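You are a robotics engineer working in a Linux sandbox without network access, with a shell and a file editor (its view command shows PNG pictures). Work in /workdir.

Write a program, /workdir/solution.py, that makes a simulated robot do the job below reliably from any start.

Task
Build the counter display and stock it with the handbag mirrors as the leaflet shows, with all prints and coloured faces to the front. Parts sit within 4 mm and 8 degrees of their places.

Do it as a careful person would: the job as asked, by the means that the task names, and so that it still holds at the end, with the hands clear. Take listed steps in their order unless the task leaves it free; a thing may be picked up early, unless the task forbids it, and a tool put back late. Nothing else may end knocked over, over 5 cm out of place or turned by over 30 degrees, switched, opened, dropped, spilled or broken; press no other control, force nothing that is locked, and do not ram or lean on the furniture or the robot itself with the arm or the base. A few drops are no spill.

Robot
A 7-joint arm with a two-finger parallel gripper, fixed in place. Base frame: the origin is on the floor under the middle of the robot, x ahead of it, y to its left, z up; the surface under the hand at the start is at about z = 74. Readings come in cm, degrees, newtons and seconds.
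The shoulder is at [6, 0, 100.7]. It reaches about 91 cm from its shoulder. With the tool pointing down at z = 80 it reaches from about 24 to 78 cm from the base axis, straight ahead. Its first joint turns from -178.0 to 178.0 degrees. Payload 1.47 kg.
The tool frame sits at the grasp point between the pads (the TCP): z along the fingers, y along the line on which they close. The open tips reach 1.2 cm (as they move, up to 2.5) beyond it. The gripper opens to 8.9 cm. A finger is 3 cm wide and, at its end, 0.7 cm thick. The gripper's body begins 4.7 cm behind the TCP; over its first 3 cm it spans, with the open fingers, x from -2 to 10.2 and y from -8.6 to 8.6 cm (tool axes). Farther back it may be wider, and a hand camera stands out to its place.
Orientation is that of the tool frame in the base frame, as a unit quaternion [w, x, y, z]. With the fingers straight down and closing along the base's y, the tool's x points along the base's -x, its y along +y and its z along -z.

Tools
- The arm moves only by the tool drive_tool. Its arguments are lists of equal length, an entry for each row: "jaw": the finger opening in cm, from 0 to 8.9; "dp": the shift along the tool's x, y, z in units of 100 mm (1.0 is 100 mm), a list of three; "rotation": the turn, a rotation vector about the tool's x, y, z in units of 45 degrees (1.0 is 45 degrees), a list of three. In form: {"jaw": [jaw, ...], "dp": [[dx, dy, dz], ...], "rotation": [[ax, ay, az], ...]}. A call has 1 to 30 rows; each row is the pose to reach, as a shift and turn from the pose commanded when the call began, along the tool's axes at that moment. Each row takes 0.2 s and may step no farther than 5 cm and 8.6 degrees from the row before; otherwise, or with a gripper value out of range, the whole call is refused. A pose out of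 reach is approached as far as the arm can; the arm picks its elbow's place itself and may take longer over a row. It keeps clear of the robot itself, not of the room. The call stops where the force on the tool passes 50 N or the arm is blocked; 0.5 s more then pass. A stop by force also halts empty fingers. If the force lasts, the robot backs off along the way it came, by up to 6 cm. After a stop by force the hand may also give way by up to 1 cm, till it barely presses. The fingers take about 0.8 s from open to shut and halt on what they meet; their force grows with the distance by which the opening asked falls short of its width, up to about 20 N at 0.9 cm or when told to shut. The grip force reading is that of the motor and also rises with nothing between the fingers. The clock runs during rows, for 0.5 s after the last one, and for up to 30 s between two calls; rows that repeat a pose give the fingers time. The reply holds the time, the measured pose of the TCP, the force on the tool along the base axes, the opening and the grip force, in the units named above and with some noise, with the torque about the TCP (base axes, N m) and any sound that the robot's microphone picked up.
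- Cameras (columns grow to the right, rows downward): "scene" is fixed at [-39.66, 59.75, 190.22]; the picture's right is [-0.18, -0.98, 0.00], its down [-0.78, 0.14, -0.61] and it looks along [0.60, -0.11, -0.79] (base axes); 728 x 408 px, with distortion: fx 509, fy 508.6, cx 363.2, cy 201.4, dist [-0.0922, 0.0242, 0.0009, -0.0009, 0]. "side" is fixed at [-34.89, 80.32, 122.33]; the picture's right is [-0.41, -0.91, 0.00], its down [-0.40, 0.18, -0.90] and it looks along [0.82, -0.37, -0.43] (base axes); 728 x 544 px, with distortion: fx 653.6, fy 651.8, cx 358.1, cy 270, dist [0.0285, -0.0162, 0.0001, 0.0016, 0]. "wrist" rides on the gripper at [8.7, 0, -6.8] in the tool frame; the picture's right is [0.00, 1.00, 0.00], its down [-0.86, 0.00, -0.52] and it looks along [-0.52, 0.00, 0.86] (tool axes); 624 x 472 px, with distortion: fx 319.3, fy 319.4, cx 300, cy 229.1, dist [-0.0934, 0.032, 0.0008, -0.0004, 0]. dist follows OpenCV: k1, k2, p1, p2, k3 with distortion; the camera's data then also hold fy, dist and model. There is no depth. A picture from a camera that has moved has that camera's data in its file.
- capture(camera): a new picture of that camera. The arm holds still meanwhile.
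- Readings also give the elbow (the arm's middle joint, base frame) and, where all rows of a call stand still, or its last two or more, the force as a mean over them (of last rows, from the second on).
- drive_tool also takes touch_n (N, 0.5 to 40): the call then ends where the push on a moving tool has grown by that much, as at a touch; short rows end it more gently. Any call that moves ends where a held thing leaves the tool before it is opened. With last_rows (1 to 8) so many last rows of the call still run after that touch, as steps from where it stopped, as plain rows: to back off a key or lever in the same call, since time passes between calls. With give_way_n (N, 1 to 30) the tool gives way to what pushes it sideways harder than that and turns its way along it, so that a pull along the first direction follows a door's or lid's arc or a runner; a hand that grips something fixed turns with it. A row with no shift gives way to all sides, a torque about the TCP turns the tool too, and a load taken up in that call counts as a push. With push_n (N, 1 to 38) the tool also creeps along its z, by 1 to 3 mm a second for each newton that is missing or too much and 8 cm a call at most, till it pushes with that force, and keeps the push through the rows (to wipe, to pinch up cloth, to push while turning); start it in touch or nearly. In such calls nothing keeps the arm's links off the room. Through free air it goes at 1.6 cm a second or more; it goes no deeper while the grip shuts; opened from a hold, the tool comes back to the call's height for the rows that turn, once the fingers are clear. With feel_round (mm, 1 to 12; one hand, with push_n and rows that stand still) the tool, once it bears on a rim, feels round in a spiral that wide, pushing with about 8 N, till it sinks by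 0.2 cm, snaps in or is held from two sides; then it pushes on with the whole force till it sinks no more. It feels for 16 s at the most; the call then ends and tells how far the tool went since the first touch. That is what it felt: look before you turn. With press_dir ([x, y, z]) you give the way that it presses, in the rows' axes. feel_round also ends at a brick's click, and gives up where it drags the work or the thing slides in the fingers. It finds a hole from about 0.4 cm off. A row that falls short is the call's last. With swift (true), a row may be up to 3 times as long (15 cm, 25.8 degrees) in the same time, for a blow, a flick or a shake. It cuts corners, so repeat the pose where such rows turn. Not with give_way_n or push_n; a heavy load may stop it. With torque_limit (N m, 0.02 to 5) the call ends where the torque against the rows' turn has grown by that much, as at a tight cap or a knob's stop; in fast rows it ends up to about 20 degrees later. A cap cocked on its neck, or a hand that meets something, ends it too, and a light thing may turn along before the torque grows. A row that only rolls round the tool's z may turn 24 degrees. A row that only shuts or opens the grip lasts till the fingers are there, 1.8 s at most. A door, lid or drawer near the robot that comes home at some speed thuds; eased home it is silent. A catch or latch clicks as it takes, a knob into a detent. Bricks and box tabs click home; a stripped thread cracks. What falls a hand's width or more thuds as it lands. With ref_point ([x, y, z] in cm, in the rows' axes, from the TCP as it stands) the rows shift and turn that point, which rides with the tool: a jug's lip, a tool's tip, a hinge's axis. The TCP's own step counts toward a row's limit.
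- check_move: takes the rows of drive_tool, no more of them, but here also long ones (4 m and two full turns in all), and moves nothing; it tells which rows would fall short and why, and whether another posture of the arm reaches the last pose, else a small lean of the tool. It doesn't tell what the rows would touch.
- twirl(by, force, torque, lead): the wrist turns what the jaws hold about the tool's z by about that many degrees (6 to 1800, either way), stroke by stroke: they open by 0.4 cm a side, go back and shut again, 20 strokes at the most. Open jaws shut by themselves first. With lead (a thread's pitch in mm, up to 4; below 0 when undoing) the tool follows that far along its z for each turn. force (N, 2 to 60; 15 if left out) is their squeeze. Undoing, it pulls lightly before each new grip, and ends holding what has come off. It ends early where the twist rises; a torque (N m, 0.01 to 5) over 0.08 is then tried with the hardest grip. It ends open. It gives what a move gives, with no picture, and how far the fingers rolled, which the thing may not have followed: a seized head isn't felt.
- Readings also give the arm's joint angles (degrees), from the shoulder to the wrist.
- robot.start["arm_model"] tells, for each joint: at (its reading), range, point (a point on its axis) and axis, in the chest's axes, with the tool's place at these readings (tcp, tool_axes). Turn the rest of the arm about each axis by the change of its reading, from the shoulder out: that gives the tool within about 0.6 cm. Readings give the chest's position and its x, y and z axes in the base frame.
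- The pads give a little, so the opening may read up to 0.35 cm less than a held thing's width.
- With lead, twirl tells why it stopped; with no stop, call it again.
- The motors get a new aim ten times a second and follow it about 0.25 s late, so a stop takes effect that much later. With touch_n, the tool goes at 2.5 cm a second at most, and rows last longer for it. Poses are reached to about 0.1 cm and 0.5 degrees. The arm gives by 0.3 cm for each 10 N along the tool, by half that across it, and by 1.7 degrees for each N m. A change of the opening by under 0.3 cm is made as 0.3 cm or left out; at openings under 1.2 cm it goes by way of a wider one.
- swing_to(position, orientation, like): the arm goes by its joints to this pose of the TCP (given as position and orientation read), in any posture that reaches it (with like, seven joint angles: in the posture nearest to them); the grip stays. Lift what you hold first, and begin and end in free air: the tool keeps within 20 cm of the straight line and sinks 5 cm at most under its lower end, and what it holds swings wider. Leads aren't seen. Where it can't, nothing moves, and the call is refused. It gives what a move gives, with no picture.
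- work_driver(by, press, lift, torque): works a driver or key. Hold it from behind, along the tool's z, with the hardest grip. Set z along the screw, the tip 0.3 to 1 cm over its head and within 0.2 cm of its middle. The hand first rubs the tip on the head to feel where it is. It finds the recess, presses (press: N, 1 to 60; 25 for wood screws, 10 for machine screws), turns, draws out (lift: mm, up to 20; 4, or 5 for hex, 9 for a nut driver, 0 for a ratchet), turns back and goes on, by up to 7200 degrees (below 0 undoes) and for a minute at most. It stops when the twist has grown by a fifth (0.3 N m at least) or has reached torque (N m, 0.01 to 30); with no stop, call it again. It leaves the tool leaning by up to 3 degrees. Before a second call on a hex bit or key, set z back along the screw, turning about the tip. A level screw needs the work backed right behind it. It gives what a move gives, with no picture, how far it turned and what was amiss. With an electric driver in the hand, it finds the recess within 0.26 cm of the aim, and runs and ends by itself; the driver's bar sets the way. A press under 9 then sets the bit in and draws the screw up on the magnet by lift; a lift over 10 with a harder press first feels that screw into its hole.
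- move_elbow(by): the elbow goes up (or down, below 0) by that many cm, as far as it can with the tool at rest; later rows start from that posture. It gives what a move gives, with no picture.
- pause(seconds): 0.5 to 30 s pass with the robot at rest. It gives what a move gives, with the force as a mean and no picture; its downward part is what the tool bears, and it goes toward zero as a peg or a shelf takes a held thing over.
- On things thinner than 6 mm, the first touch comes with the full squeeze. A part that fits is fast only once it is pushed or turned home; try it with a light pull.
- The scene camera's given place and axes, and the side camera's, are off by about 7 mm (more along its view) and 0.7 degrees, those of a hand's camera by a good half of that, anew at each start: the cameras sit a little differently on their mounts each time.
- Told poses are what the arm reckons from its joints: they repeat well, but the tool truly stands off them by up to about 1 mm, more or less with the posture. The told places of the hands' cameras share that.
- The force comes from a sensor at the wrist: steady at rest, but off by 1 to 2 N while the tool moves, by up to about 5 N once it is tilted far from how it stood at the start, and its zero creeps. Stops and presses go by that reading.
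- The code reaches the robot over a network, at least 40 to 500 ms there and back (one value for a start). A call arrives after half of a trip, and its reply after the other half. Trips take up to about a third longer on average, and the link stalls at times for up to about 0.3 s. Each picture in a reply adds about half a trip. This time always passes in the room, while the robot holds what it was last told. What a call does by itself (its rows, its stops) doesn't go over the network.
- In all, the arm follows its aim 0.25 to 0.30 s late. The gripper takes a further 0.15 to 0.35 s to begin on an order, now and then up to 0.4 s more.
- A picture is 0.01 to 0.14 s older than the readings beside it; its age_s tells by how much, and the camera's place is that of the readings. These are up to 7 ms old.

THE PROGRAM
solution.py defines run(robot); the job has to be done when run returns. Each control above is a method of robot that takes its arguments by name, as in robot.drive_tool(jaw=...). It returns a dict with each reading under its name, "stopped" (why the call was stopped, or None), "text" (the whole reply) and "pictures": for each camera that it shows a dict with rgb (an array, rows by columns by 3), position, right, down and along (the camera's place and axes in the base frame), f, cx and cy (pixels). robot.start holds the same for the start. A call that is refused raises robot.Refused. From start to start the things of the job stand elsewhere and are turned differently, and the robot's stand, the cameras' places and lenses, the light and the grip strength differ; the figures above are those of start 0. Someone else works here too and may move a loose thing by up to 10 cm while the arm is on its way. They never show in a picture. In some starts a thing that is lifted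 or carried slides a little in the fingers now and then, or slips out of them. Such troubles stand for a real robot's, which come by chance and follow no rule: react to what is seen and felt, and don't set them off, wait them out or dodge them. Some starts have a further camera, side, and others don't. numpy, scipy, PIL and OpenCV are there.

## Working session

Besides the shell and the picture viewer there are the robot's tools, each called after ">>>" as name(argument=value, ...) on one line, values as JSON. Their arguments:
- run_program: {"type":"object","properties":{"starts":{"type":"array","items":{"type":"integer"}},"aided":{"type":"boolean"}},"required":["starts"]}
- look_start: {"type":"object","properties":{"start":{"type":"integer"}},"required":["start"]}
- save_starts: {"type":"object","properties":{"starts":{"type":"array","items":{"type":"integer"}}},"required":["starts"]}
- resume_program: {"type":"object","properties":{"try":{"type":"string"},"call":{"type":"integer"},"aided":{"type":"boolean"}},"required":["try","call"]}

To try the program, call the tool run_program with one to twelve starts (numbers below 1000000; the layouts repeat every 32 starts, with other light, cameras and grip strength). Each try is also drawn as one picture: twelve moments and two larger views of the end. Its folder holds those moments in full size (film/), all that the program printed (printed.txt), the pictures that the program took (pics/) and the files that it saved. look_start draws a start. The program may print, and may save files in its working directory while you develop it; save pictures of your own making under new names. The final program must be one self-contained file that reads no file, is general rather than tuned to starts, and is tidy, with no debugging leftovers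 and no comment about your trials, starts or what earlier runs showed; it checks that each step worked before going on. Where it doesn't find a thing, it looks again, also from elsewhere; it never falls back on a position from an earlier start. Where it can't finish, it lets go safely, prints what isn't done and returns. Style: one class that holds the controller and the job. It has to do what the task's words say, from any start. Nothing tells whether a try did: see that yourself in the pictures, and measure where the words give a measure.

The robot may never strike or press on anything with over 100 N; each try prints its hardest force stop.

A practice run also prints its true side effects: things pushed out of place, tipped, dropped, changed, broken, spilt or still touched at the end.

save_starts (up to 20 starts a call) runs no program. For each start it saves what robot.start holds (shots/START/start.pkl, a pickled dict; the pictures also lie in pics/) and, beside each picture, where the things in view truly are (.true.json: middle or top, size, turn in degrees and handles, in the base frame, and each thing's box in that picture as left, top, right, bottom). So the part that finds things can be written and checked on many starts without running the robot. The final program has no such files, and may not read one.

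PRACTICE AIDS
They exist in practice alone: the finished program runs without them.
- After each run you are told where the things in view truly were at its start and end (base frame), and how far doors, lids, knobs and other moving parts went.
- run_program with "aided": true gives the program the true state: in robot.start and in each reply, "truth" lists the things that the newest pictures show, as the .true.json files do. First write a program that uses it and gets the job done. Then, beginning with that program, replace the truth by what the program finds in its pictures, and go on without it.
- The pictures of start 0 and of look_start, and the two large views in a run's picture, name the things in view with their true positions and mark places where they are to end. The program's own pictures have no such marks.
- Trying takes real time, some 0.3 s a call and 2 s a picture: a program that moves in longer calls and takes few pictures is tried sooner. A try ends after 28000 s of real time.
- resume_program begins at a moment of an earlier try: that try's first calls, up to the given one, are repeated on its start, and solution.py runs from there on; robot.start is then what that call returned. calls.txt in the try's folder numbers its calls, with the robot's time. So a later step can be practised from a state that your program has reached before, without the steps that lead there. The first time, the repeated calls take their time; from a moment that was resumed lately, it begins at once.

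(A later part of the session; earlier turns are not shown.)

```bash
cd /workdir && sed -n 620,1220p dev/core.py
```

```text
        boxes = []
        for joints in postures:
            points = self.forward(joints)[1]
            boxes += [beam(points[3], points[4], 6.5), beam(points[4], points[6], 5.0)]
        return gap_between(np.array(boxes), obstacles)

    def raised(self, pose, joints, height):
        """The pose lifted to a height, and drawn in or pushed out as far as the elbow's range needs."""
        if pose[2, 3] > height - 1:
            return pose, joints
        relief = unit((apply(pose, FLANGE) - self.shoulder) * [1, 1, 0]) * np.sign(joints[3] - 2.0)
        for draw in range(0, 28, 3):
            lifted = frame(*relief * draw + [0, 0, height - pose[2, 3]]) @ pose
            found = self.inverse(lifted, joints)
            if found is not None and min(joints[3] - 0.05, 0.5) < found[3] < max(joints[3], 2.7):
                return lifted, found
        return None, None

    def rise(self):
        """Lift the hand off whatever it is close to."""
        if self.clearance([self.tool], self.obstacles()) < 4:
            pose = self.raised(self.aim, self.joints, self.aim[2, 3] + 6)[0]
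            if pose is not None:
                self.glide(pose, 1.0)

    def route(self, goal, end, lift=True):
        """The lift-off pose, and the pose and joints over the goal, of the lowest clear swing."""
        obstacles, best = self.obstacles(), (0.0, None)
        ends = [min(1.5, gap - 0.3, 0.4 * gap) for gap in (self.clearance([p], obstacles) for p in (self.tool, goal))]
        for height in np.arange(4 * (min(self.tool[2, 3], goal[2, 3]) // 4), self.table + 56, 4.0):
            start, first = self.raised(self.tool, self.joints, height * lift)
            over, last = self.raised(goal, end, height)
            if start is None or over is None:
                continue
            if any(self.clearance(between(low, high, np.linspace(0, 1, 14)), obstacles) < need
                   for low, high, need in zip((self.tool, goal), (start, over), ends)):
                continue
            postures = np.linspace(first, last, 3 + int(np.abs((last - first) * SWEEP).max() / 0.03))
            room = min(self.clearance([self.forward(q)[0] for q in postures], obstacles),
                       self.link_clearance(postures[::3], obstacles) + 1)
            if room > 4.0:
                return start, over, last
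            if room > best[0] + 0.5:
                best = room, (start, over, last)
        if best[1] is None:
            raise NoWay("there is no clear way")
        return best[1]

    def swing(self, goal, end):
        """Go by the joints, in legs short enough to stay close to the planned arc; False if stopped."""
        begin, done = self.joints, 0.0
        leg = 1 / (int(np.abs((end - begin) * SWEEP).max() / (65 * DEG)) + 1)
        while done < 0.999:
            joints = begin + (end - begin) * min(1, done + leg)
            pose = goal if done + leg > 0.999 else self.forward(joints)[0]
            x, y, z, w = Rotation.from_matrix(pose[:3, :3]).as_quat().tolist()
            try:
                self.take_reply(self.robot.swing_to(position=pose[:3, 3].tolist(), orientation=[w, x, y, z],
                                                    like=(joints / DEG).tolist()))
            except self.robot.Refused:
                leg /= 2
                if leg < 0.03:
                    raise NoWay("the arm cannot swing that way") from None
                continue
            self.aim, done = self.tool if self.stopped else pose, done + leg
            self.check_grip()
            if self.stopped:
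                return False
        return True

    def travel(self, goal):
        """Bring the hand to the goal, clear of everything that is known."""
        end = self.posture(goal)
        if end is None:
            raise NoWay("a pose is out of reach")
        obstacles, going = self.obstacles(), True
        need = min(2.0, self.clearance([self.tool, goal], obstacles) - 0.3)
        if np.abs(end - self.joints).max() > 35 * DEG or \
                self.clearance(between(self.tool, goal, np.linspace(0, 1, 20)), obstacles) < need:
            start, over, last = self.route(goal, end)
            while going and start is not self.tool:
                going = self.glide(start)
                start, over, last = self.route(goal, end, lift=apart(self.tool, start)[0] < 1.0)
            going = going and self.swing(over, last)
        if not (going and self.glide(goal)) or apart(self.tool, goal)[0] > 1.0:
            raise Trouble(f"the arm did not arrive ({self.stopped})")

    # ------------------------------------------------------------ pictures and model fitting

    def snap(self):
        """A picture of the hand camera, whose told place also gives the finest reading of the tool's pose."""
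        picture, told = self.robot.capture(camera="wrist")["pictures"]["wrist"], np.eye(4)
        u, _, vt = np.linalg.svd(np.array([picture["right"], picture["down"], picture["along"]]).T)
        told[:3] = np.c_[u @ vt, picture["position"]]
        self.hand.rel = told @ inv(MOUNT)
        rgb = np.asarray(picture["rgb"])
        return SimpleNamespace(
            rgb=rgb, linear=cv2.GaussianBlur((rgb.astype(np.float32) / 255) ** 2.2, (0, 0), 0.65), told=told,
            tool=self.tool, gap=self.gap, focal=np.array([picture["f"], picture.get("fy", picture["f"])]),
            centre=np.array([picture["cx"], picture["cy"]]), dist=picture.get("dist", np.zeros(5)), maps=None)

    def camera(self, view):
        return view.told @ self.mount_error

    def project(self, view, points, border=3):
        """Pixels of the points, and which of them are in the picture."""
        local = apply(inv(self.camera(view)), points)
        x, y = (local[..., k] / np.maximum(local[..., 2], 0.1) for k in (0, 1))
        k1, k2, p1, p2 = view.dist[:4]
        r = np.minimum(x * x + y * y, 4)
        gain = 1 + k1 * r + k2 * r * r
        pixels = np.stack([x * gain + 2 * p1 * x * y + p2 * (r + 2 * x * x),
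                           y * gain + p1 * (r + 2 * y * y) + 2 * p2 * x * y], -1) * view.focal + view.centre
        size = np.array(view.rgb.shape[1::-1])
        return pixels, (local[..., 2] > 1) & ((pixels > border) & (pixels < size - 1 - border)).all(-1)

    def blockers(self, view, but=()):
        """Boxes that hide things in this view."""
        boxes = [view.tool @ grown(hand_boxes(view.gap)[:-2], 0.12)]
        for thing in self.known():
            if not any(thing is b for b in but):
                pose = view.tool @ thing.rel if thing.on is self.hand else self.pose(thing)
                boxes.append(pose @ grown(thing.model.boxes, 0.08))
        return np.concatenate(boxes)

    def outline(self, view, edges, boxes):
        """The edge samples that the view shows: points, pixels, normals and pixel gradients."""
        camera = self.camera(view)
        points = edges[:, :3] + edges[:, 6:] * unit(np.cross(edges[:, 3:6], edges[:, :3] - camera[:3, 3]))
        pixels, shown = self.project(view, points, 5)
        along = self.project(view, points + 0.01 * edges[:, 3:6])[0] - pixels
        scale = 0.01 * view.focal[0] / np.linalg.norm(points - camera[:3, 3], axis=1)
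        shown &= np.linalg.norm(along, axis=1) > 0.2 * scale
        shown[shown] = ~hidden(points[shown], camera[:3, 3], boxes)
        points, pixels, normals = points[shown], pixels[shown], unit(along[shown]) @ [[0, 1], [-1, 0]]
        trust = np.ones(len(points))
        if len(points):
            i, j = cKDTree(pixels).query_pairs(7, output_type="ndarray").T
            across = np.abs(((pixels[i] - pixels[j]) * normals[i]).sum(1))
            crowded = (np.abs((normals[i] * normals[j]).sum(1)) > 0.97) & (across > 0.5) & (across < 2.8)
            trust[np.r_[i[crowded], j[crowded]]] = 0.2
        slope = np.stack([self.project(view, points + 0.01 * axis)[0] - pixels for axis in np.eye(3)], 2) / 0.01
        return SimpleNamespace(points=points, pixels=pixels, normals=normals, slope=slope, trust=trust)

    @staticmethod
    def pixel_motion(seen, axes):
        """Pixel shift of each sample per unit of shift and turn along the given frame's axes."""
        spin = np.cross(axes[:3, :3].T[None], (seen.points - axes[:3, 3])[:, None]).transpose(0, 2, 1)
        return np.concatenate([seen.slope @ axes[:3, :3], seen.slope @ spin], 2)

    @staticmethod
    def nearest_edges(view, seen, reach):
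        """Offset (px) along each normal to the likeliest edge in the picture, and its strength, 0 to 1."""
        steps = np.arange(-np.ceil(reach) - 1, np.ceil(reach) + 1.1, 0.5)
        across = seen.pixels[:, None] + seen.normals[:, None] * steps[:, None]
        along = seen.normals[:, None] @ [[0, 1], [-1, 0]]
        profile = sum(cv2.remap(view.linear, (across + k * along).astype(np.float32), None, cv2.INTER_LINEAR,
                                borderMode=cv2.BORDER_REPLICATE) for k in (-2, -1, 0, 1, 2)) / 5
        rise = profile[:, 2:] - profile[:, :-2]
        level = profile[:, 2:-2].max(1, keepdims=True) * 0.1 + profile[:, 1:-1] + 0.004
        contrast = 116 * np.linalg.norm(rise / level ** 0.545, axis=2)
        rise, steps = np.linalg.norm(rise, axis=2), steps[1:-1]
        peak = (rise[:, 1:-1] >= rise[:, :-2]) & (rise[:, 1:-1] > rise[:, 2:])
        merit = peak * contrast[:, 1:-1] / (contrast[:, 1:-1] + 20) * np.exp(-(steps[1:-1] / reach) ** 2)
        rows, best = np.arange(len(merit)), merit.argmax(1) + 1
        before, top, after = (rise[rows, best + k] for k in (-1, 0, 1))
        offset = steps[best] + np.clip(0.25 * (before - after) / np.minimum(before - 2 * top + after, -1e-9), -0.5, 0.5)
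        strength = contrast[rows, best] * (merit.max(1) > 0)
        return offset, strength ** 2 / (strength ** 2 + 25)

    @staticmethod
    def edge_layers(view, faint):
        """Edge strength, 0 to 1, for each of eight directions of the normal; and where it is at its crest."""
        image = cv2.GaussianBlur(view.rgb.astype(np.float32), (0, 0), 0.9)
        gx, gy = (cv2.Sobel(image, cv2.CV_32F, *d, scale=1 / 8) for d in ((1, 0), (0, 1)))
        xx, xy, yy = (gx * gx).sum(2), (gx * gy).sum(2), (gy * gy).sum(2)
        angle, power = np.arctan2(2 * xy, xx - yy), xx + yy
        layers = [power / (power + faint) * np.clip(np.cos(angle - k * np.pi / 4), 0, 1) ** 3 for k in range(8)]
        return np.array(layers, np.float32), power > 0.55 * cv2.dilate(power, np.ones((3, 3)))

    def edge_maps(self, view):
        """Edge evidence for each direction, at three degrees of blur."""
        if view.maps is None:
            layers = self.edge_layers(view, 60)[0]
            view.maps = np.array([[cv2.GaussianBlur(layer, (0, 0), blur) - 0.7 * cv2.blur(layer, (31, 31))
                                   for layer in layers] for blur in (4.0, 2.0, 0.8)], np.float16)
        return view.maps

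    def best_shift(self, sights, spread):
        """Search the spread for the small motion that lays the samples on the most edges."""
        tracks = []
        for view, seen, motion in sights:
            pick = self.random.permutation(len(motion))[:160]
            layer = np.round(np.arctan2(*seen.normals[pick].T[::-1]) / (np.pi / 8)).astype(int) % 8
            tracks.append((self.edge_maps(view), layer, seen.pixels[pick], motion[pick], seen.trust[pick] ** 0.3))
        total = sum(track[4].sum() for track in tracks)
        shifts = np.r_[np.zeros((1, 6)), self.random.uniform(-2.2, 2.2, (4000, 6)) * spread]
        for level, keep, scatter in ((0, 60, 0.35), (1, 30, 0.18), (1, 15, 0.08), (2, 8, 0.04), (2, 1, 0)):
            score = -0.004 * ((shifts / spread) ** 2).sum(1)
            for maps, layer, pixels, motion, trust in tracks:
                limits = np.array(maps.shape[:1:-1])[:, None] - 1
                spots = np.clip(pixels[:, :, None] + motion @ shifts.T + 0.5, 0, limits).astype(int)
                score += trust @ maps[level, layer[:, None], spots[:, 1], spots[:, 0]].astype(np.float32) / total
            shifts = shifts[np.argsort(-score)[:keep]]
            best, copies = shifts[0], np.repeat(shifts, 1500 // keep, 0)
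            shifts = np.r_[shifts, copies + self.random.normal(0, scatter, copies.shape) * spread]
        return best

    def fit(self, group, views, spread, axes=None, start=None, calibrate=False, hunt=True):
        """Fit group[0], with the other things of the group riding along, to the views.

        spread is the doubt in its pose (cm and degrees) along the axes, which are its own
        unless given; for a held thing, poses are in the tool frame. Returns the pose, the share
        of edges found, and how many were in sight.
        """
        thing, held = group[0], group[0].on is self.hand
        rels = [inv(self.pose(thing)) @ self.pose(t) for t in group]
        edges = np.vstack([moved(rel, t.model.edges) for rel, t in zip(rels, group)])
        boxes = grown(np.concatenate([rel @ t.model.boxes for rel, t in zip(rels, group)]), -0.015)
        pose = prior = start if start is not None else thing.rel if held else self.pose(thing)
        axes = prior if axes is None else axes
        spread = np.array(spread, float) * [1, 1, 1, DEG, DEG, DEG]
        doubt = np.r_[spread, 0.4, 0.4, 0.7, 0.6 * DEG, 0.6 * DEG, 0.6 * DEG] if calibrate else spread
        others = [self.blockers(view, group) for view in views]

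        def sights():
            for view, blockers in zip(views, others):
                origin = view.tool if held else np.eye(4)
                place = origin @ pose
                seen = self.outline(view, moved(place, edges), np.concatenate([place @ boxes, blockers]))
                if len(seen.points):
                    yield view, seen, self.pixel_motion(seen, origin @ axes)

        first = list(sights())
        if sum(len(motion) for _, _, motion in first) < 12:
            return SimpleNamespace(pose=pose, share=0.0, count=0)
        blur = max(np.percentile(np.linalg.norm(motion * spread, axis=(1, 2)), 80) for _, _, motion in first)
        if blur > 2.5 and hunt and not calibrate:
            pose = axes @ twist(self.best_shift(first, spread)) @ inv(axes) @ pose
        for reach in (6, 5, 4, 3, 2, 2) if calibrate else (4, 3, 2, 1.6, 1.6):
            rows, offsets, weights, trust = [np.zeros((0, len(doubt)))], [[]], [[]], [[]]
            for view, seen, motion in sights():
                lead = np.zeros(seen.pixels.shape)
                if reach == 6:
                    slack = np.array([0.7, 0.7, 0.5, 0.005, 0.005, 0.015])
                    lead = motion @ self.best_shift([(view, seen, motion)], slack)
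                if calibrate:
                    motion = np.concatenate([motion, -self.pixel_motion(seen, self.camera(view))], 2)
                seen.pixels += lead
                offset, strength = self.nearest_edges(view, seen, reach)
                offset += (lead * seen.normals).sum(1)
                rows.append((seen.normals[:, :, None] * motion).sum(1))
                offsets.append(offset), weights.append(strength), trust.append(seen.trust)
< truncated lines 254-357 >
... return {z: match / (seen + 0.1) for z, (match, seen) in sums.items()}

    def propose(self, thing, views, rest, centre, radius, taken):
        """Poses near the centre, outside the taken boxes, where the pictures have the thing's colours and shape."""
        cues = self.cues(thing, rest)
        points = np.vstack([group for cue in cues for group in cue[1:]])
        margin, size = int(2 * np.linalg.norm(points[:, :2], axis=1).max()) + 2, int(4 * radius)
        span = (np.arange(size + 2 * margin) - margin) / 2 - radius
        grid = np.stack(np.meshgrid(span + centre[0], span + centre[1], indexing="ij"), -1)
        probes = []
        for colour, inside, beside in cues:
            maps = self.colour_map(views, colour, grid, {*inside[:, 2], *beside[:, 2]})
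            probes += [(maps[p[2]], sign / len(group) / len(cues))
                       for sign, group in ((1, inside), (-1, beside)) for p in group]
        best, best_yaw = np.zeros((2, size, size), np.float32)
        for yaw in range(0, 360, 5):
            score = np.zeros((size, size), np.float32)
            cells = np.round(2 * apply(turn("z", yaw), points)[:, :2]).astype(int) + margin
            for (i, j), (layer, weight) in zip(cells, probes):
                score += weight * layer[i:i + size, j:j + size]
            best_yaw[score > best] = yaw
            best = np.maximum(best, score)
        spots, found = grid[margin:-margin, margin:-margin], []
        best[np.abs(np.linalg.norm(spots - self.shoulder[:2], axis=2) - 60) > 42] = 0
        extent = np.maximum(np.abs(cues[0][1][:, :2]).max(0) * 0.6, 2.0)
        while len(found) < 8 and best.max() > max(0.1, 0.6 * found[0][0] if found else 0):
            peak = np.unravel_index(best.argmax(), best.shape)
            place = frame(*spots[peak], self.table, best_yaw[peak])
            if gap_between(place @ rest @ thing.model.boxes, taken) > 0:
                found.append((best[peak], place @ rest))
            best[(np.abs((spots - spots[peak]) @ place[:2, :2]) < extent).all(2)] = 0
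        return found

    def locate(self, thing, views):
        """Look for a thing that stands on the counter, away from all that is known; whether it was found.

        The base comes first, and gives a rough measure of the hand camera's place.
        """
        group, options = self.family(thing), []
        others = grown(self.obstacles(group + self.of_kind("sign rack") * (thing.kind == "header"))[:-1], -0.5)
        spread = (1.5 if thing.kind == "step" else 0.6, 0.6, 0.3 if thing.kind == "header" else 0.1, 0.3, 0.3, 2)
        for score, pose in self.propose(thing, views, np.eye(4), *WORKPLACE, others):
            for spin in (0, 180) if thing.kind in ("base", "parts rack", "sign rack") else (0,):
                thing.rel = pose @ turn("z", spin)
                fit = self.fit(group, views, spread)
                options.append((fit.share * min(1, fit.count / 60), score, fit.pose))
        share, _, thing.rel = max(options, key=lambda o: o[0] + 0.5 * o[1], default=(0, 0, NOWHERE))
        if options and thing.kind == "base":
            fit = self.fit(group, views, (0.5, 0.5, 0.05, 0.1, 0.1, 1), calibrate=True)
            share, thing.rel = fit.share, fit.pose
        if share < 0.4:
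            thing.rel = NOWHERE
        return share >= 0.4

    def calibrate(self, overview):
        """Measure the base, the counter's height and the hand camera's place from pictures all round the base."""
        middle = apply(self.pose(self.base), [0, 0, DECK])
        views = [self.look_at(middle, heading(middle - self.shoulder) + swing, pitch, 26)
                 for swing, pitch in ((-110, 60), (-170, 55), (100, 80), (30, 55))]
        views = [view for view in views if view is not None] + overview
        self.base.rel = self.fit([self.base], views, (0.4, 0.4, 0.3, 0.1, 0.1, 1), calibrate=True).pose
        fits = [self.fit([self.base], views, (0.05, 0.05, 0.05, 0.1, 0.1, 0.2), start=self.base.rel @ turn("z", spin))
                for spin in (0, 180)]
        self.base.rel = max(fits, key=lambda f: f.share).pose
        fit = self.fit([self.base], views, (0.1, 0.1, 0.2, 0.1, 0.1, 0.3), calibrate=True)
        if fit.share < 0.6:
            raise Trouble("the base cannot be measured")
        self.base.rel, self.table = fit.pose, fit.pose[2, 3]

    def face_at(self, part, pose, views, names):
        """The named tint that the views show where the part's front would be in this pose; None if they miss it."""
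        facing = [v for v in views if unit(self.camera(v)[:3, 3] - pose[:3, 3]) @ pose[:3, 1] < -0.2]
        spots = apply(pose, FRONTS[part.kind])
        colours = np.vstack([self.colours_at(v, spots, [part]) for v in facing] + [np.zeros((0, 3))])
        if len(colours) < 12:
            return None
        tint, count = colours[:, 1:].mean(0), None if part.lost else 1
        return min(names, key=lambda name: np.linalg.norm((tint - TINTS[name][:count]) * (2, 1), axis=1).min())

    def read_front(self, part, views):
        """Turn the part's model the way it faces and give a mirror its colour; whether the views show that."""
        names = (*MIRRORS, "mirror") if part.kind in MIRRORS else (part.kind, "blank")
        for spin in (0, 180):
            face = self.face_at(part, self.pose(part) @ turn("z", spin), views, names)
            if face == "blank":
                part.rel = part.rel @ turn("z", spin + 180)
                return True
            if face in MODELS:
                part.kind, part.model, part.rel = face, MODELS[face], part.rel @ turn("z", spin)
                return True
        return False

    def read_fronts(self, parts):
        """Look at the parts from either side till it is clear which way each of them faces."""
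        target = np.mean([apply(self.pose(part), [0, 0, 2.5]) for part in parts], 0)
        normal = self.pose(parts[0])[:3, 1]
        azimuth = heading(normal * np.sign(normal @ (target - self.shoulder)))
        views = []
        for spin, pitch in ((0, 55), (180, 55), (30, 45), (150, 65)):
            view = self.look_at(target, azimuth + spin, pitch, 26)
            if view is not None:
                self.refresh(self.root(parts[0]), view)
                views.append(view)
                parts = [part for part in parts if not self.read_front(part, views)]
            if not parts:
                return
        raise Trouble(f"the front of a {parts[0].kind} is not to be seen")

    def take_stock(self, views, optional):
        """Find everything that the job needs in the views, and the cards that stand in the way."""
        self.things, self.mount_error = [], np.eye(4)
        self.read_counter(views, np.array([55, 5]), 25)
        for kind in ("base", "leaflet", "plan", "parts rack", "mirror rack", "sign rack", *["step"] * 3, "header"):
            thing = self.add(kind, NOWHERE)
            for part, rel in CONTENTS.get(kind, ()):
                self.add(part, rel, thing)
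            if not self.locate(thing, views) and kind not in optional:
                raise Trouble(f"the {kind} is not to be seen")
            if kind == "base":
                self.base = thing
                self.read_counter(views, thing.rel[:2, 3] + 4 * unit(thing.rel[:2, 3]), 20)
        self.things = [t for t in self.things if t.rel is not NOWHERE]
        self.calibrate(views)
        standing = [t for t in self.things if t.on is None]
        for thing in standing[1:]:
            thing.rel = self.fit(self.family(thing), views, (0.3, 0.3, 0.1, 0.2, 0.2, 0.7)).pose
        self.area = np.array([t.rel[:2, 3] for t in standing])
        header, rack = self.of_kind("header")[0], self.of_kind("sign rack")[0]
        if apart(self.pose(header), self.pose(rack) @ HEADER_SLOT)[0] < 1.2:
            header.on, header.rel = rack, HEADER_SLOT
        for parts in (self.of_kind("ticket"), [header], self.of_kind(*MIRRORS)):
            self.read_fronts(parts)

    def survey(self):
        """Take stock of the counter, from other places each time that something is missed; whether that worked."""
        self.glide(frame(z=10) @ self.aim)
        for azimuths, radius, optional in ((range(-55, 96, 30), 47, ()), (range(-70, 111, 30), 40, ()),
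                                           (range(-62, 104, 27), 52, ("leaflet", "plan"))):
            try:
                self.take_stock(self.overview(azimuths, radius), optional)
                return True
            except (Trouble, self.robot.Refused) as trouble:
                print(f"Survey: {trouble}.")
        return False

    # ------------------------------------------------------------ keeping track

    def lose(self, thing, why):
        """Note that a thing has to be looked for; till then it counts as standing at or under its last place."""
        thing.rel = thing.last = self.pose(thing)
        if thing.on is self.hand:
            thing.rel = frame(z=min(0, self.table + 2 - apply(thing.last, thing.model.hull)[:, 2].min())) @ thing.last
        thing.on, thing.lost, thing.searches = None, True, 0
        raise Trouble(f"the {thing.kind} {why}")

    def refresh(self, thing, view):
        """Update the place of a thing that rests on the counter, with all that it carries."""
        fit = self.fit(self.family(thing), [view], (0.25, 0.25, 0.06, 0.15, 0.15, 1.0), frame(*self.middle(thing)))
        if fit.count >= 40:
            if fit.share < thing.least_share:
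                self.lose(thing, "is not where it was")
            thing.rel = fit.pose

    def refine(self, part, view):
        """Update the place of a part within the play of its seat; False if the view shows that it is not there."""
        fit = self.fit(self.family(part), [view], (0.08, 0.08, 0.03, 0.4, 0.4, 0.6))
        if fit.share > 0.45:
            self.put(part, fit.pose, part.on)
        return fit.count < 40 or fit.share >= part.least_share

    def track(self, thing, view, shaded=False):
        """Check that a thing is in its place, and update that; shaded by the fingers, it may be too faint to tell."""
        self.refresh(self.root(thing), view)
        if thing.on is not None and not self.refine(thing, view) and not shaded:
            self.lose(thing, "is not in its place")

    def check_hold(self, part, view, margin=0.15):
        """Measure how the part lies in the fingers: as before or, if that fits better by the margin, slid or swung.

        A post can slide far along its length, and only its ends show that.
        """
        pinch, is_post = self.grip.pinch, part.kind == "post"
        lean, twisting = heading(-self.tool[2, [2, 0]]) / (1 if is_post else 2), 4 if part.kind in MIRRORS else 0.5
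        down = pinch @ turn("y", lean)
        sliding = (0.03 + 0.5 * abs(np.sin(lean * DEG)), 0.08, 0.45, 0.3 + 0.3 * twisting, 1.0, twisting)
        before = part.rel if apart(part.rel, self.hold)[0] > 0.6 else self.hold
        best = self.fit([part], [view], (0.02, 0.08, 0.015, 0.4, 0.2, 0.5), pinch, before)
        margin = min(margin, 0.05 if part.loose and best.share < 0.7 else 0.1 if is_post else 0.15)
        slid = max((self.fit([part], [view], sliding, down, down @ frame(z=drop) @ inv(down) @ self.hold)
                    for drop in ((0.6, 1.6, 2.6) if is_post else (0.6,))), key=lambda fit: fit.share)
        best = slid if slid.share > best.share + margin else best
        if best.share < 0.55 or part.loose:
            swung = self.fit([part], [view], (0.3, 0.1, 0.3, 0.7, 9, 1.0), pinch, self.hold)
            best = swung if swung.share > best.share + margin else best
        part.rel = best.pose
        return best.count < 40 or best.share > 0.35

    # ------------------------------------------------------------ looking for what is lost

    def new_edges(self, view, kind, blurs):
        """Edge maps without the edges that the hand and the known things account for; those on the cards count less."""
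        known, printed = np.zeros((2, *view.rgb.shape[:2]), np.uint8)
        for patch in self.project(view, corners(view.tool @ grown(hand_boxes(view.gap)[:10], 0.1)))[0]:
            cv2.fillConvexPoly(known, cv2.convexHull(patch.astype(np.int32)), 1)
        for thing in self.known():
            pose = view.tool @ thing.rel if thing.on is self.hand else self.pose(thing)
            boxes = np.concatenate([pose @ grown(thing.model.boxes, -0.015), self.blockers(view, [thing])])
            seen = self.outline(view, moved(pose, thing.model.edges), boxes)
            along = seen.normals @ [[0, 5], [-5, 0]]
            dashes = np.stack([seen.pixels - along, seen.pixels + along], 1)
            cv2.polylines(known, dashes.round().astype(np.int32), False, 1, 4)
            if thing.kind not in RESTS:
                face = np.mgrid[-1:1:30j, -1:0, -1:1:30j].reshape(3, -1).T
                pixels, shown = self.project(view, apply(pose @ thing.model.boxes[0], face), -60)
                if shown.any():
                    cv2.fillConvexPoly(printed, cv2.convexHull(pixels[shown].astype(np.int32)), 1)
        layers, crest = self.edge_layers(view, 25)
        layers *= (crest & (known == 0)) * (1 - 0.6 * printed)
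        if kind == "post":
            layers *= 0.3 + 0.7 * cv2.dilate(likeness(log_colour(view.linear) - self.counter, "brass"), np.ones((7, 7)))
        maps = np.empty((len(blurs), *layers.shape), np.float16)
        for (level, blur), (k, layer) in product(enumerate(blurs), enumerate(layers)):
            wide = cv2.dilate(layer, cv2.getStructuringElement(cv2.MORPH_ELLIPSE, (2 * blur - 1,) * 2))
            maps[level, k] = cv2.GaussianBlur(wide, (0, 0), 0.8 * blur) - 0.7 * cv2.blur(wide, (8 * blur + 21,) * 2)
        return maps

    def evidence(self, views, maps, edges, turns, places, balance):
        """How well the edges lie on the maps in each pose; balance discounts finds that all run one way."""
        scores = np.zeros(len(turns))
        for first in range(0, len(turns), 3000):
            some = slice(first, first + 3000)
            points, tangents = (edges[:, k:k + 3] @ turns[some].transpose(0, 2, 1) for k in (0, 3))
            points += places[some, None]
            for view, layers in zip(views, maps):
                camera = self.camera(view)
                normals = unit(np.cross(tangents, points - camera[:3, 3]))
                pixels, shown = self.project(view, points + edges[:, 6:] * normals)
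                angles = np.arctan2(normals @ camera[:3, 1], normals @ camera[:3, 0])
                layer = np.round(angles / (np.pi / 8)).astype(int) % 8
                spots = (pixels * shown[..., None] + 0.5).astype(int)
                found = (layers[layer, spots[..., 1], spots[..., 0]] * shown).astype(np.float32)
                one_way = np.abs((found * np.exp(0.25j * np.pi * np.arange(8))[layer]).mean(1))
                scores[some] += found.mean(1) - balance * one_way
        return scores
```

```bash
cd /workdir && sed -n 1220,1820p dev/core.py
```

```text
    def tumbled(self, part, views, centre, radius):
        """Poses near the centre in which the part, lying or leaning anyhow, explains edges that nothing else does."""
        random, n = self.random, int(min(50000 + 8000 * radius, 300000))
        hull, edges = part.model.hull - part.model.middle, moved(frame(*-part.model.middle), part.model.edges)
        size = np.linalg.norm(hull, axis=1).max()
        turns = Rotation.from_rotvec(random.normal(size=(n, 3)) * random.choice([0, 0.15, 0.5], (n, 1)))
        turns = turns * Rotation.create_group("O")[random.integers(24, size=n)]
        turns = (Rotation.from_rotvec(random.uniform(0, 2 * np.pi, (n, 1)) * [0, 0, 1]) * turns).as_matrix()
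        places = np.c_[centre[:2] + random.normal(0, radius / 2, (n, 2)), np.full(n, self.table)]
        toppled = slice(n // 3)
        falls = random.normal(0, (0.8, 0.8, 0.2), places[toppled].shape)
        turns[toppled] = Rotation.from_rotvec(falls).as_matrix() @ part.rel[:3, :3]
        places[toppled, :2] = (places[toppled] + 2 * centre)[:, :2] / 3
        places[toppled, :2] += (radius > 4) * size / 2 * np.cross(falls, [0, 0, 1])[:, :2]
        feet = places + random.normal(0, size / 3, (n, 3))
        others = np.concatenate([self.pose(t) @ t.model.boxes for t in self.known() if t.on is not self.hand])
        for other, top in zip(others, corners(others)[..., 2].max(1)):
            feet[:, 2] = other[2, 3]
            borne = within(feet, other[None]) & (random.random(n) < (0.85 if top < self.table + 3 else 0.3))
            places[borne, 2] = np.maximum(places[borne, 2], top)
        places[:, 2] -= (turns[:, 2] @ hull.T).min(1)
        maps = [self.new_edges(view, part.kind, (round(1.3 * size), 3, 2, 1)) for view in views]
        balance = 0.0 if part.kind == "post" else 0.7
        for level, samples, keep, scatter in (
                (0, 30, 3000, 0.13 * size), (0, 50, 1500, 0.09 * size), (1, 50, 800, 0.35), (1, 60, 300, 0.25),
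                (2, 80, 150, 0.15), (2, 100, 100, 0.1), (2, 100, 60, 0.06), (3, 150, 8, 0)):
            some = edges[random.permutation(len(edges))[:samples]]
            scores = self.evidence(views, [m[level] for m in maps], some, turns, places, balance)
            order = np.argsort(-scores)
            order = order[~within(places[order], others) & (places[order, 2] > self.table)]
            cells = np.c_[places / 1.2, turns[:, :, 1:].reshape(-1, 6) / 0.5].round()[order]
            order = order[np.sort(np.unique(cells, axis=0, return_index=True)[1])][:keep]
            turns, places = turns[order], places[order]
            if scatter:
                parents = np.repeat(np.arange(len(order)), 12000 // keep)
                noise = random.normal(0, scatter, (len(parents), 6))
                nudges = Rotation.from_rotvec(noise[:, 3:] / levers(part.model)).as_matrix()
                turns = np.r_[turns, turns[parents] @ nudges]
                places = np.r_[places, places[parents] + noise[:, :3]]
        return [np.r_[np.c_[r, p - r @ part.model.middle], [[0, 0, 0, 1]]] for r, p in zip(turns, places)]

    def has_room(self, thing, pose):
        """Whether the thing can be there: neither sunk into the counter nor in the place of another."""
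        others = [apply(self.pose(t), t.model.bulk) for t in self.known() if t is not thing]
        return apply(pose, thing.model.hull)[:, 2].min() > self.table - 1.2 and \
            np.linalg.norm(others - apply(pose, thing.model.bulk), axis=1).min() > 0.85

    def fit_guess(self, thing, views, pose, spread, hunt=True):
        """Fit a thing from a guess at its pose; the fit's weight grows with the edges found."""
        fit = self.fit(self.family(thing), views, spread, frame(*apply(pose, thing.model.middle)), pose, hunt=hunt)
        if thing.kind == "post":
            colours = np.vstack([self.colours_at(view, apply(fit.pose, BRASS), [thing]) for view in views])
            fit.share += 0.35 * likeness(colours, "brass").sum() / (len(colours) + 1) - 0.11
        fit.share *= self.has_room(thing, fit.pose)
        fit.weight = (fit.share - 0.3) * np.sqrt(fit.count)
        return fit

    def polish(self, thing, views, pose, tries):
        """The best of several fits that start close to the pose."""
        middle, spread = frame(*thing.model.middle), (0.3, 0.3, 0.3, 8, 8, 8)
        best = self.fit_guess(thing, views, pose, spread, False)
        for _ in range(tries):
            nudge = twist(self.random.normal(0, np.r_[0.1, 0.1, 0.1, 0.25 / levers(thing.model)]))
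            fit = self.fit_guess(thing, views, best.pose @ middle @ nudge @ inv(middle), spread, False)
            best = max(best, fit, key=lambda f: f.weight)
        return best

    def settle(self, part, views, fit):
        """The fit of the part resting squarely on what is under it, if the views allow that; else the given fit."""
        pose, middle = fit.pose, apply(fit.pose, part.model.middle)
        rest = max(RESTS[part.kind], key=lambda r: r[2, :3] @ pose[2, :3])
        others = np.concatenate([self.pose(t) @ t.model.boxes for t in self.known() if t.on is None])
        tops = [top for other, top in zip(others, corners(others)[..., 2].max(1))
                if within(np.array([[*middle[:2], other[2, 3]]]), other[None])[0]]
        flat = frame(*middle[:2], max([self.table] + tops), heading(pose[:3, :3] @ rest[0, :3])) @ rest
        if apart(flat, pose)[1] < 12 and abs(apply(flat, part.model.middle)[2] - middle[2]) < 0.5:
            square = self.fit_guess(part, views, flat, (0.15, 0.15, 0.06, 0.1, 0.1, 2))
            if square.share > fit.share - 0.04:
                return square
        return fit

    def search(self, thing, views, centre, radius):
        """The best fit of a lost thing: where it was, anywhere by its colours, or close by in any attitude."""
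        guesses = [(pose, (0.2, 0.2, 0.15, 1, 1, 1)) for pose in (thing.rel, *thing.hints)]
        taken = grown(self.obstacles([t for t in self.things if self.root(t).lost])[:-1], -0.5)
        for rest in RESTS[thing.kind]:
            proposals = self.propose(thing, views, rest, centre[:2], radius + 2, taken)[:3]
            guesses += [(pose, (0.8, 0.8, 0.1, 0.3, 0.3, 2)) for _, pose in proposals]
        if thing.kind in GRIPS:
            guesses += [(pose, (0.1, 0.1, 0.1, 1, 1, 1)) for pose in self.tumbled(thing, views, centre, radius)]
        return max((self.fit_guess(thing, views, *guess) for guess in guesses), key=lambda fit: fit.weight)

    def right_way_round(self, thing, views):
        """Of the thing's pose and its half turns, the fit that agrees best with edges, faces and how it stood."""
        pivot = frame(*thing.model.bulk if thing.kind in ("post", *MIRRORS) else thing.model.middle)
        flips = [pivot @ turn(axis, 180) @ inv(pivot) for axis in ("zxy" if thing.kind in GRIPS else "z")]
        starts = [thing.rel @ flip @ frame(z=slide) for flip in [np.eye(4)] + flips
                  for slide in ((0, 3, -3) if thing.kind == "post" else (0,))]
        fits = [self.fit_guess(thing, views, pose, (0.2, 0.2, 0.2, 1.5, 1.5, 1.5)) for pose in starts]
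        fits = [self.polish(thing, views, fit.pose, 4) for fit in fits] if thing.kind in GRIPS else fits
        habit = 0.1 if thing.kind in ("ticket", "header", "mirror rack") else 0.01
        back = "mirror" if thing.kind in MIRRORS else "blank"

        def merit(fit):
            score = fit.weight / max(1, *(f.weight for f in fits))
            score += habit * (np.trace(fit.pose[:3, :3].T @ thing.last[:3, :3]) + fit.pose[2, 2])
            for pose, due in ((fit.pose, thing.kind), (fit.pose @ flips[0], back)) if thing.kind in FRONTS else ():
                face = self.face_at(thing, pose, views, (thing.kind, back))
                score += 0 if face is None else 0.3 if face == due else -0.3
            return score

        fit = max(fits, key=merit)
        if thing.kind in GRIPS:
            fit = self.polish(thing, views, fit.pose, 15)
            if thing.kind == "post":
                fit.pose = fit.pose @ turn("z", heading(fit.pose[2, :2]) - 90)
            fit = self.settle(thing, views, fit)
        return fit

    def find(self, thing):
        """Look for a lost thing near its last place, then from other sides and farther off; whether it was found."""
        centre, ghost = np.r_[apply(thing.last, thing.model.middle)[:2], self.table + 1], thing.rel
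        swing, thing.searches = 25 * thing.searches, thing.searches + 1
        sure, best = 0.45 if thing.kind == "mirror rack" else 0.62, None
        expected = thing.hints + [thing.last] * (not thing.loose)
        if not self.held:
            self.set_jaw(8.9)
        self.take_reply(self.robot.pause(seconds=2))
        for radius, distance in ((12, 32), (22, 42), (WORKPLACE[1], None)):
            if distance is None:
                views = self.overview(range(swing - 70, 100, 30))
            else:
                views = self.look_round(centre, distance, swing + 4 * (radius - 12))
            fit = self.search(thing, views, centre, radius)
            if fit.share > 0.35:
                thing.rel = fit.pose
                views = self.look_round(self.middle(thing), 18 + np.ptp(thing.model.hull, axis=0).max() / 2, swing - 30)
                thing.rel = self.search(thing, views, self.middle(thing), 3).pose
                fit = self.right_way_round(thing, views)
                if fit.count > 60 and fit.share > (best.share if best else sure - 0.06 - 0.04 * thing.searches):
                    best = fit
                thing.rel = best.pose if best else ghost
            if best and (best.share > sure or any(apart(best.pose, pose)[0] < 0.4 for pose in expected)):
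                break
        if best:
            self.take_as_found(thing, best.pose)
        else:
            thing.rel = NOWHERE if thing.kind in GRIPS else ghost
            print(f"The {thing.kind} is not to be found.")
        return best is not None

    def take_as_found(self, thing, pose):
        if apart(pose, thing.last)[0] < 0.3:
            thing.least_share *= 0.75
        thing.rel, thing.lost, thing.loose = pose, False, thing.kind in GRIPS

    # ------------------------------------------------------------ planning a move

    def seat_pose(self, seat):
        """Where the part is to stand, from the present places of the things that carry it."""
        poses = [self.pose(host.part) @ rel for host, rel in seat.hosts]
        if len(poses) == 1:
            return poses[0]
        left, right = (p[:3, 3] for p in poses)
        return frame(*(left + right) / 2, heading(right - left))

    def station(self, seat, spin, cost=0.0):
        """A place to set a part down; spin is its pose in the seat, give is how far the tips may seem to sink in."""
        return SimpleNamespace(name=seat.name, seat=seat, spin=spin, pose=self.seat_pose(seat) @ spin, wider=0.0,
                               cost=cost, give=0.0 if seat.depth else 0.2)

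    def stances(self, part):
        """Stations at which a part can be gripped; a header on the counter may be tipped by the fingers."""
        tippable = part.kind == "header" and part.on is None and part.rel[2, 2] > 0.9
        tips = (0, -26, -18, -10, 10, 18, 26) if tippable else (0,)
        spins = [frame(y=-0.6 * np.sign(tip)) @ turn("x", tip) @ frame(y=0.6 * np.sign(tip)) for tip in tips]
        give = part.loose * (0.2 + max(0, self.table - apply(self.pose(part), part.model.hull)[:, 2].min()))
        return [SimpleNamespace(name=id(part), seat=None, spin=spin, pose=self.pose(part) @ spin, wider=0.17 * abs(tip),
                                cost=bool(tip) + 0.05 * abs(tip), give=give) for tip, spin in zip(tips, spins)]

    def free_spots(self, part):
        """Name, place and bearer of the roomiest spots on the counter and, for a side, of the base's middle."""
        spots = [("deck", self.base.rel @ frame(z=DECK), self.base)] if part.kind == "side" else []
        points = self.random.dirichlet(np.full(len(self.area), 0.25), 400) @ self.area
        column, obstacles = box(-1, 1, -1, 1, 0, 20)[None], self.obstacles([part])[:-1]
        merit = np.array([gap_between(frame(*p, self.table) @ column, obstacles, 14) for p in points])
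        merit -= 0.3 * np.maximum(np.abs(np.linalg.norm(points - self.shoulder[:2], axis=1) - 48) - 8, 0)
        for k in range(5):
            point = points[merit.argmax()]
            merit[np.linalg.norm(points - point, axis=1) < 7] = -np.inf
            spots.append((f"spot {k}", frame(*point, self.table), None))
        return spots

    def stopovers(self, part):
        """Stations at which a part can be left for a new grip: free slots of its rack, and free spots."""
        def seat(name, host, rel, depth):
            return SimpleNamespace(name=name, hosts=[(SimpleNamespace(part=host), rel)], depth=depth)

        stations, as_it_is = [], grounded(part.model, self.pose(part))
        for rack in self.of_kind(*CONTENTS):
            for k, (kind, rel) in enumerate(CONTENTS[rack.kind]):
                if GRIPS[kind] is GRIPS[part.kind] and not rack.lost and \
                        gap_between(rack.rel @ rel @ part.model.solid, self.obstacles([part, rack])[:-1]) > 0.2:
                    depth = rack.model.hull[:, 2].max() - apply(rel, part.model.hull)[:, 2].min()
                    slot = seat(f"slot {k}", rack, rel, depth)
                    stations += [self.station(slot, turn("z", a), 1.0) for a in SYMMETRY.get(part.kind, (0, 180))]
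        for name, place, under in self.free_spots(part):
            ground, obstacles = seat(name, None, place, 0.0), self.obstacles([part, under])[:-1]
            for rest, yaw in product([*RESTS[part.kind], as_it_is], range(0, 360, 30)):
                extent = np.ptp(apply(rest, part.model.hull), axis=0)
                cost = 10 if rest is as_it_is else 0.5 * extent[2] / extent[:2].min()
                station = self.station(ground, turn("z", yaw) @ rest, cost)
                if gap_between(station.pose @ part.model.solid, obstacles) > 1.5:
                    stations.append(station)
        return stations

    def station_cost(self, part, station, grip, obstacles):
        """How hard it is to hold the part there with this grip, to come and go along the fingers, and to lift it."""
        tool, depth = station.pose @ grip.tool, DEPTH[part.kind]
        back, lifted, over = tool @ frame(z=-STANDOFF), frame(z=depth + 1.5) @ tool, frame(z=depth + 5) @ tool
        obstacles = frame(z=-station.give) @ obstacles
        room = min(self.clearance(between(tool, back, [0, 0.3, 0.6, 1]), obstacles, grip.opening + station.wider, []),
                   self.clearance([tool, lifted, frame(z=depth + 4) @ tool], obstacles, grip.width, []))
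        joints = self.posture(tool) if room > 0.02 else None
        if joints is None or any(self.inverse(pose, joints) is None for pose in (back, lifted)):
            return np.inf
        entry = back if station.seat is None else over
< truncated lines 229-293 >
... part in parts if (move := self.plan_move(part, goals, self.stopovers(part)))]
            if moves:
                return min(moves, key=lambda move: move.cost)
        return None

    def plan_drag(self, part):
        """Tool pose at which the shut fingers rest on the part, and the shift that takes it into the open; or None."""
        solid, obstacles = self.pose(part) @ part.model.solid, self.obstacles([part])
        walls = obstacles[corners(obstacles)[..., 2].max(1) > corners(solid)[..., 2].min() + 0.8]
        column = apply(self.pose(part), part.model.bulk) + np.outer(np.arange(10, -0.1, -0.05), [0, 0, 1])
        spot, fence = column[within(column, solid).argmax()], cv2.convexHull(self.area.astype(np.float32))

        def room(shift):
            return gap_between(frame(*shift) @ solid, walls, 5)

        def merit(shift):
            end = (spot + shift)[:2]
            astray = max(0, -cv2.pointPolygonTest(fence, end.tolist(), True))
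            awkward = max(0, abs(np.linalg.norm(end - self.shoulder[:2]) - 48) - 10)
            return room(shift) - 0.7 * astray - 0.4 * awkward - 0.05 * np.linalg.norm(shift)

        shifts = [apply(turn("z", a), [length, 0, 0]) for a in range(0, 360, 15) for length in (2.5, 5, 8, 12)]
        shifts = [s for s in shifts if all(room(s * k) > min(0.1, room(s * 0)) - 0.2 for k in np.linspace(0.1, 1, 10))]
        tools = [frame(*spot) @ downward(azimuth, tilt) @ frame(x=-1.52 * np.sign(tilt), z=-finger_reach(0))
                 for azimuth in range(0, 360, 30) for tilt in (0, 20, -20, 35, -35, -50)]
        postures = [(tool, joints) for tool in tools
                    if self.clearance([tool, tool @ frame(z=-STANDOFF)], obstacles, 0) > 0.2
                    and (joints := self.posture(tool)) is not None and self.link_clearance([joints], obstacles) > 0.5]
        postures.sort(key=lambda p: self.strain(p[1]) + 5 * p[0][2, 2])
        for shift, (tool, joints) in product(sorted(shifts, key=merit, reverse=True)[:20], postures):
            end = frame(*shift) @ tool
            if self.clearance(between(tool, end, np.linspace(0, 1, 8)), obstacles, 0) > 0.2 and \
                    self.inverse(end, joints) is not None:
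                return tool, shift
        return None

    def spare(self, kind):
        return [t for t in self.known() if t.kind == kind and not t.placed]

    # ------------------------------------------------------------ taking and placing

    def pick(self, move):
        """Take the part as planned and lift it out."""
        part, grip, opening = move.part, move.grip, move.grip.opening + move.start.wider

        def aim(shaded=False):
            self.track(part, self.snap(), shaded)
            return self.pose(part) @ move.start.spin @ grip.tool

        self.set_jaw(opening)
        self.travel(move.start.pose @ grip.tool @ frame(z=-STANDOFF))
        goal = aim()
        self.glide(goal @ frame(z=-STANDOFF + 2))
        free = self.glide(goal, 0.5, touch_n=6)
        if apart(self.tool, goal)[0] > (0.6 if free else 0.3):
            self.glide(goal @ frame(z=-STANDOFF))
            aim()
            if free:
                raise NoWay(f"the {part.kind} is out of reach")
            raise Trouble(f"the fingers met something beside the {part.kind}")
        goal = aim(shaded=True)
        if part.loose and self.clearance([goal], self.obstacles([part]), grip.width) < 0.25:
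            goal = self.skim(goal, finger_reach(grip.width) - finger_reach(opening))
        self.glide(goal, 1.0)
        self.set_jaw(0)
        if abs(self.gap - grip.width) > min(0.5, 0.6 * grip.width):
            self.let_go(opening)
            self.lose(part, "was missed by the fingers")
        offset = untwist(inv(self.tool @ grip.pinch) @ self.pose(part) @ move.start.spin @ grip.tool @ grip.pinch)
        part.hints, taken = [self.pose(part), move.end.pose], self.aim
        part.on, part.rel = self.hand, grip.pinch @ twist(offset * [1, 0, 1, 0, 1, 0]) @ inv(grip.tool @ grip.pinch)
        self.grip, self.hold = grip, part.rel
        lifted = self.glide(frame(z=DEPTH[part.kind] + 1.5) @ self.aim, 0.6)
        view = self.snap()
        if part.loose:
            self.hold = self.fit([part], [view], (0.1, 0.1, 0.1, 1.5, 3, 2.5), grip.pinch).pose
        if not (lifted and self.check_hold(part, view)):
            self.glide(taken, 0.3, touch_n=5)
            self.put(part, self.pose(part), None)
            self.let_go(opening)
            self.lose(part, "did not come up as it should")

    def skim(self, goal, growth):
        """Feel for the ground under a low grip; the pose from which the tips, growing as they shut, just reach it."""
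        self.glide(frame(z=0.3) @ goal, 1.0)
        return goal if self.glide(frame(z=-0.55 - growth) @ goal, 0.1, touch_n=2.5) else self.tool @ frame(z=-growth)

    def drag(self, part, tool, shift):
        """Slide the part along under the shut finger tips."""
        self.setbacks[id(part), "drag"] += 1
        self.set_jaw(0)
        self.travel(tool @ frame(z=-STANDOFF))
        if self.glide(frame(z=0.6) @ tool, 0.5, touch_n=5) and not self.glide(frame(z=-1.5) @ tool, 0.1, touch_n=4):
            self.glide(frame(*shift) @ self.aim, 0.4, push_n=7, press_dir=(-self.aim[2, :3]).tolist())
            part.rel = frame(*shift) @ part.rel
        self.glide(self.aim @ frame(z=-STANDOFF), 1.5)
        self.aim = self.tool
        self.lose(part, "had to be slid into the open")

    def let_go(self, opening):
        self.set_jaw(opening)
        self.glide(self.aim @ frame(z=-STANDOFF), 1.5)

    def insert(self, part, seat, spin):
        """Carry the part over its seat and lower it till it stands.

        After a first miss even a slight slide in the fingers is believed; then the seat is felt for all round.
        """
        depth, hosts = seat.depth, [host.part for host, _ in seat.hosts if host.part is not None]

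        def above(height):
            return self.seat_pose(seat) @ frame(z=height) @ spin @ inv(part.rel)

        def look(margin=0.15):
            view = self.snap()
            for host in hosts[:1]:
                self.refresh(self.root(host), view)
            for host in hosts:
                if host.on is not None:
                    self.refine(host, view)
            self.check_hold(part, view, margin)

        self.travel(above(depth + 5))
        look()
        self.glide(above(depth + 3.5))
        self.glide(above(depth + 0.7), 0.5, touch_n=8)
        for misses, offset in enumerate(SEARCH):
            look(0.02 if misses == 1 else 0.15)
            if apart(self.tool, above(depth + 0.7))[1] > 0.45:
                self.glide(above(depth + 0.7), 0.5, touch_n=8)
            across = self.tool[:3, 1]
            miss = (self.seat_pose(seat) @ spin - self.pose(part))[:3, 3]
            miss += offset[0] * np.cross([0, 0, 1], across) + offset[1] * across
            home = frame(*miss + (self.tool - self.aim)[:3, 3]) @ self.aim
            touched = not (self.glide(frame(z=depth + 0.4) @ home, 0.5, touch_n=8)
                           and self.glide(frame(z=-0.8) @ home, 0.1, touch_n=5))
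            short = (self.pose(part) - self.seat_pose(seat) @ spin)[2, 3]
            if not hosts or touched and short < min(1.2, max(0.45 * depth, depth - 0.55)):
                return
            self.glide(above(max(depth, short) + 0.7), 0.5)
        raise Trouble(f"the {part.kind} does not go in")

    def carrier(self, seat):
        return seat.hosts[0][0].part if len(seat.hosts) == 1 else self.base

    def set_down(self, move):
        """Set the held part down at the end of the move, and see that it stays there."""
        part, seat, spin = move.part, move.end.seat, move.end.spin
        part.hints = [part.hints[0], move.end.pose]
        self.insert(part, seat, spin)
        self.put(part, self.seat_pose(seat) @ spin, self.carrier(seat))
        part.loose = part.on is None
        self.let_go(move.grip.opening)
        self.track(part, self.snap())

    def claim(self, seat):
        """Count a part that stands in the seat as placed; whether there is one."""
        for part in self.spare(seat.kind):
            offset = inv(self.seat_pose(seat)) @ self.pose(part)
            misses = [apart(turn("z", a), offset) for a in SYMMETRY.get(seat.kind, [0])]
            distance, angle = min(misses, key=lambda miss: miss[1])
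            if part is not self.held and distance < 0.35 and angle < 16 and offset[2, 2] > np.cos(6 * DEG):
                spin = turn("z", -heading(offset[:3, 0]) if seat.kind == "post" else 180 * (offset[0, 0] < 0))
                self.put(part, self.pose(part) @ spin, self.carrier(seat))
                seat.part, part.placed, part.loose = part, True, False
                return True
        return False

    def carry_out(self, move, seat):
        """Make the move; if it goes wrong, that grip and its like are less likely to be chosen there again."""
        station = move.start
        try:
            if not self.held:
                self.pick(move)
            station = move.end
            self.set_down(move)
        except (Trouble, self.robot.Refused) as trouble:
            if not self.base.lost:
                self.setbacks[id(move.part), seat.name] += 1
                for grip in GRIPS[move.part.kind] if move.part.loose else [move.grip]:
                    if np.all(np.array(apart(grip.tool, move.grip.tool)) < (0.7, 12)):
                        self.setbacks[station.name, id(grip)] += 12 if self.held or isinstance(trouble, NoWay) else 2
            raise

    def advance(self, seat):
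        """Move a part towards the seat, else look for one again, else slide one free; False if nothing can be done."""
        move = self.plan_for(seat)
        if move:
            self.carry_out(move, seat)
            return True
        for part in self.of_kind(seat.kind):
            if part.lost and part.searches < 3:
                self.find(part)
                return True
            if part.loose and not (part.lost or self.held) and self.setbacks[id(part), "drag"] < 4 and \
                    (way := self.plan_drag(part)):
                self.drag(part, *way)
        print(f"{seat.name.capitalize()}: there is no way to bring a {seat.kind}.")
        return False

    def fill(self, seat):
        """Bring a part to the seat, starting afresh after each mishap from how things stand then."""
        for attempt in range(14):
            try:
                if attempt:
                    self.rise()
                for thing in [t for t in self.things if t.lost]:
                    if thing.searches < (1 if thing.kind in GRIPS else 3):
                        self.find(thing)
                if self.base.lost or self.claim(seat) or not self.advance(seat) or self.claim(seat):
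                    break
            except (Trouble, self.robot.Refused) as trouble:
                print(f"{seat.name.capitalize()}: {trouble}.")
        self.stow()

    def stow(self):
        """Put away a part that is still in the hand."""
        for _ in range(4):
            move = self.held and self.plan_move(self.held, self.stopovers(self.held))
            if not move:
                return
            try:
                self.rise()
                self.set_down(move)
            except (Trouble, self.robot.Refused):
                self.setbacks[move.end.name, id(move.grip)] += 12

    # ------------------------------------------------------------ the whole job

    def list_seats(self):
        """The leaflet's steps in their order: each part's name and kind, and where it stands on what."""
        def seat(name, kind, *hosts):
            return SimpleNamespace(name=name, kind=kind, hosts=hosts, depth=DEPTH[kind], part=None)

        base, hands = SimpleNamespace(part=self.base), (("left", -1), ("right", 1))
        sides = [seat(f"{name} side", "side", (base, frame(11.2 * s, 0, DECK + 0.1))) for name, s in hands]
        steps = {level: seat(f"{level} step", "step", *[(side, frame(0, y, z)) for side in sides])
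                 for level, (y, z) in zip(("bottom", "middle", "top"), LEDGES)}
        posts = [seat(f"{name} post", "post", (base, frame(8.5 * s, 8, DECK - DEPTH["post"]))) for name, s in hands]
        signs = [seat("price ticket", "ticket", (base, frame(0, -8.2, DECK - DEPTH["ticket"]))),
                 seat("header sign", "header", *[(post, frame(z=16.3)) for post in posts])]
        rows = [[seat(f"{colour} mirror of the {level} row", colour, (steps[level], frame(x, 0, 0.6)))
                 for colour, x in zip(colours, (-6.7, 0, 6.7))] for level, colours in ROWS.items()]
        self.stages = [sides, list(steps.values()), posts, signs, *rows]
        self.seats = sum(self.stages, [])

    def inspect(self):
        """Look the display over from all sides, and clear each seat whose part is not seen in it."""
        views = self.look_round(apply(self.pose(self.base), [0, 0, 9]), 32)
        fit = self.fit(self.family(self.base), views, (0.2, 0.2, 0.1, 0.15, 0.15, 0.5))
        if fit.share < 0.35:
            self.lose(self.base, "is not where it was")
        self.base.rel = fit.pose
        for seat in self.seats:
            part = seat.part
            if part is not None and part.kind in FRONTS:
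                fit = self.fit([part], views, (0.1, 0.1, 0.1, 1, 1, 1))
                if fit.count > 60 and fit.share < 0.3:
                    seat.part, part.placed = None, False
                    self.lose(part, "is not in its place")

    def build(self):
        """Go through the leaflet's steps, each seat twice if need be, and again while the inspection finds fault."""
        for _ in range(3):
            for seat in [seat for stage in self.stages for seat in 2 * stage]:
                if seat.part is None and all(host.part for host, _ in seat.hosts) and not self.held:
                    self.fill(seat)
            try:
                if self.base.lost and not self.find(self.base):
                    return
                self.inspect()
                if all(seat.part for seat in self.seats):
                    return
            except (Trouble, self.robot.Refused) as trouble:
                print(f"Inspection: {trouble}.")

    def withdraw(self):
        """Take the hand up and away from the work."""
        try:
            self.rise()
            self.travel(frame(self.shoulder[0] + 32, 0, self.table + 42) @ downward(180))
        except (Trouble, self.robot.Refused) as trouble:
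            print(f"Withdrawing: {trouble}.")

    def run(self):
        if self.survey():
            self.list_seats()
            self.build()
        self.withdraw()
        undone = [seat.name for seat in self.seats if seat.part is None] if self.seats else ["the whole display"]
        print(f"Not done: {', '.join(undone)}." if undone else "The display is built and stocked.")


def run(robot):
    DisplayBuilder(robot).run()
```

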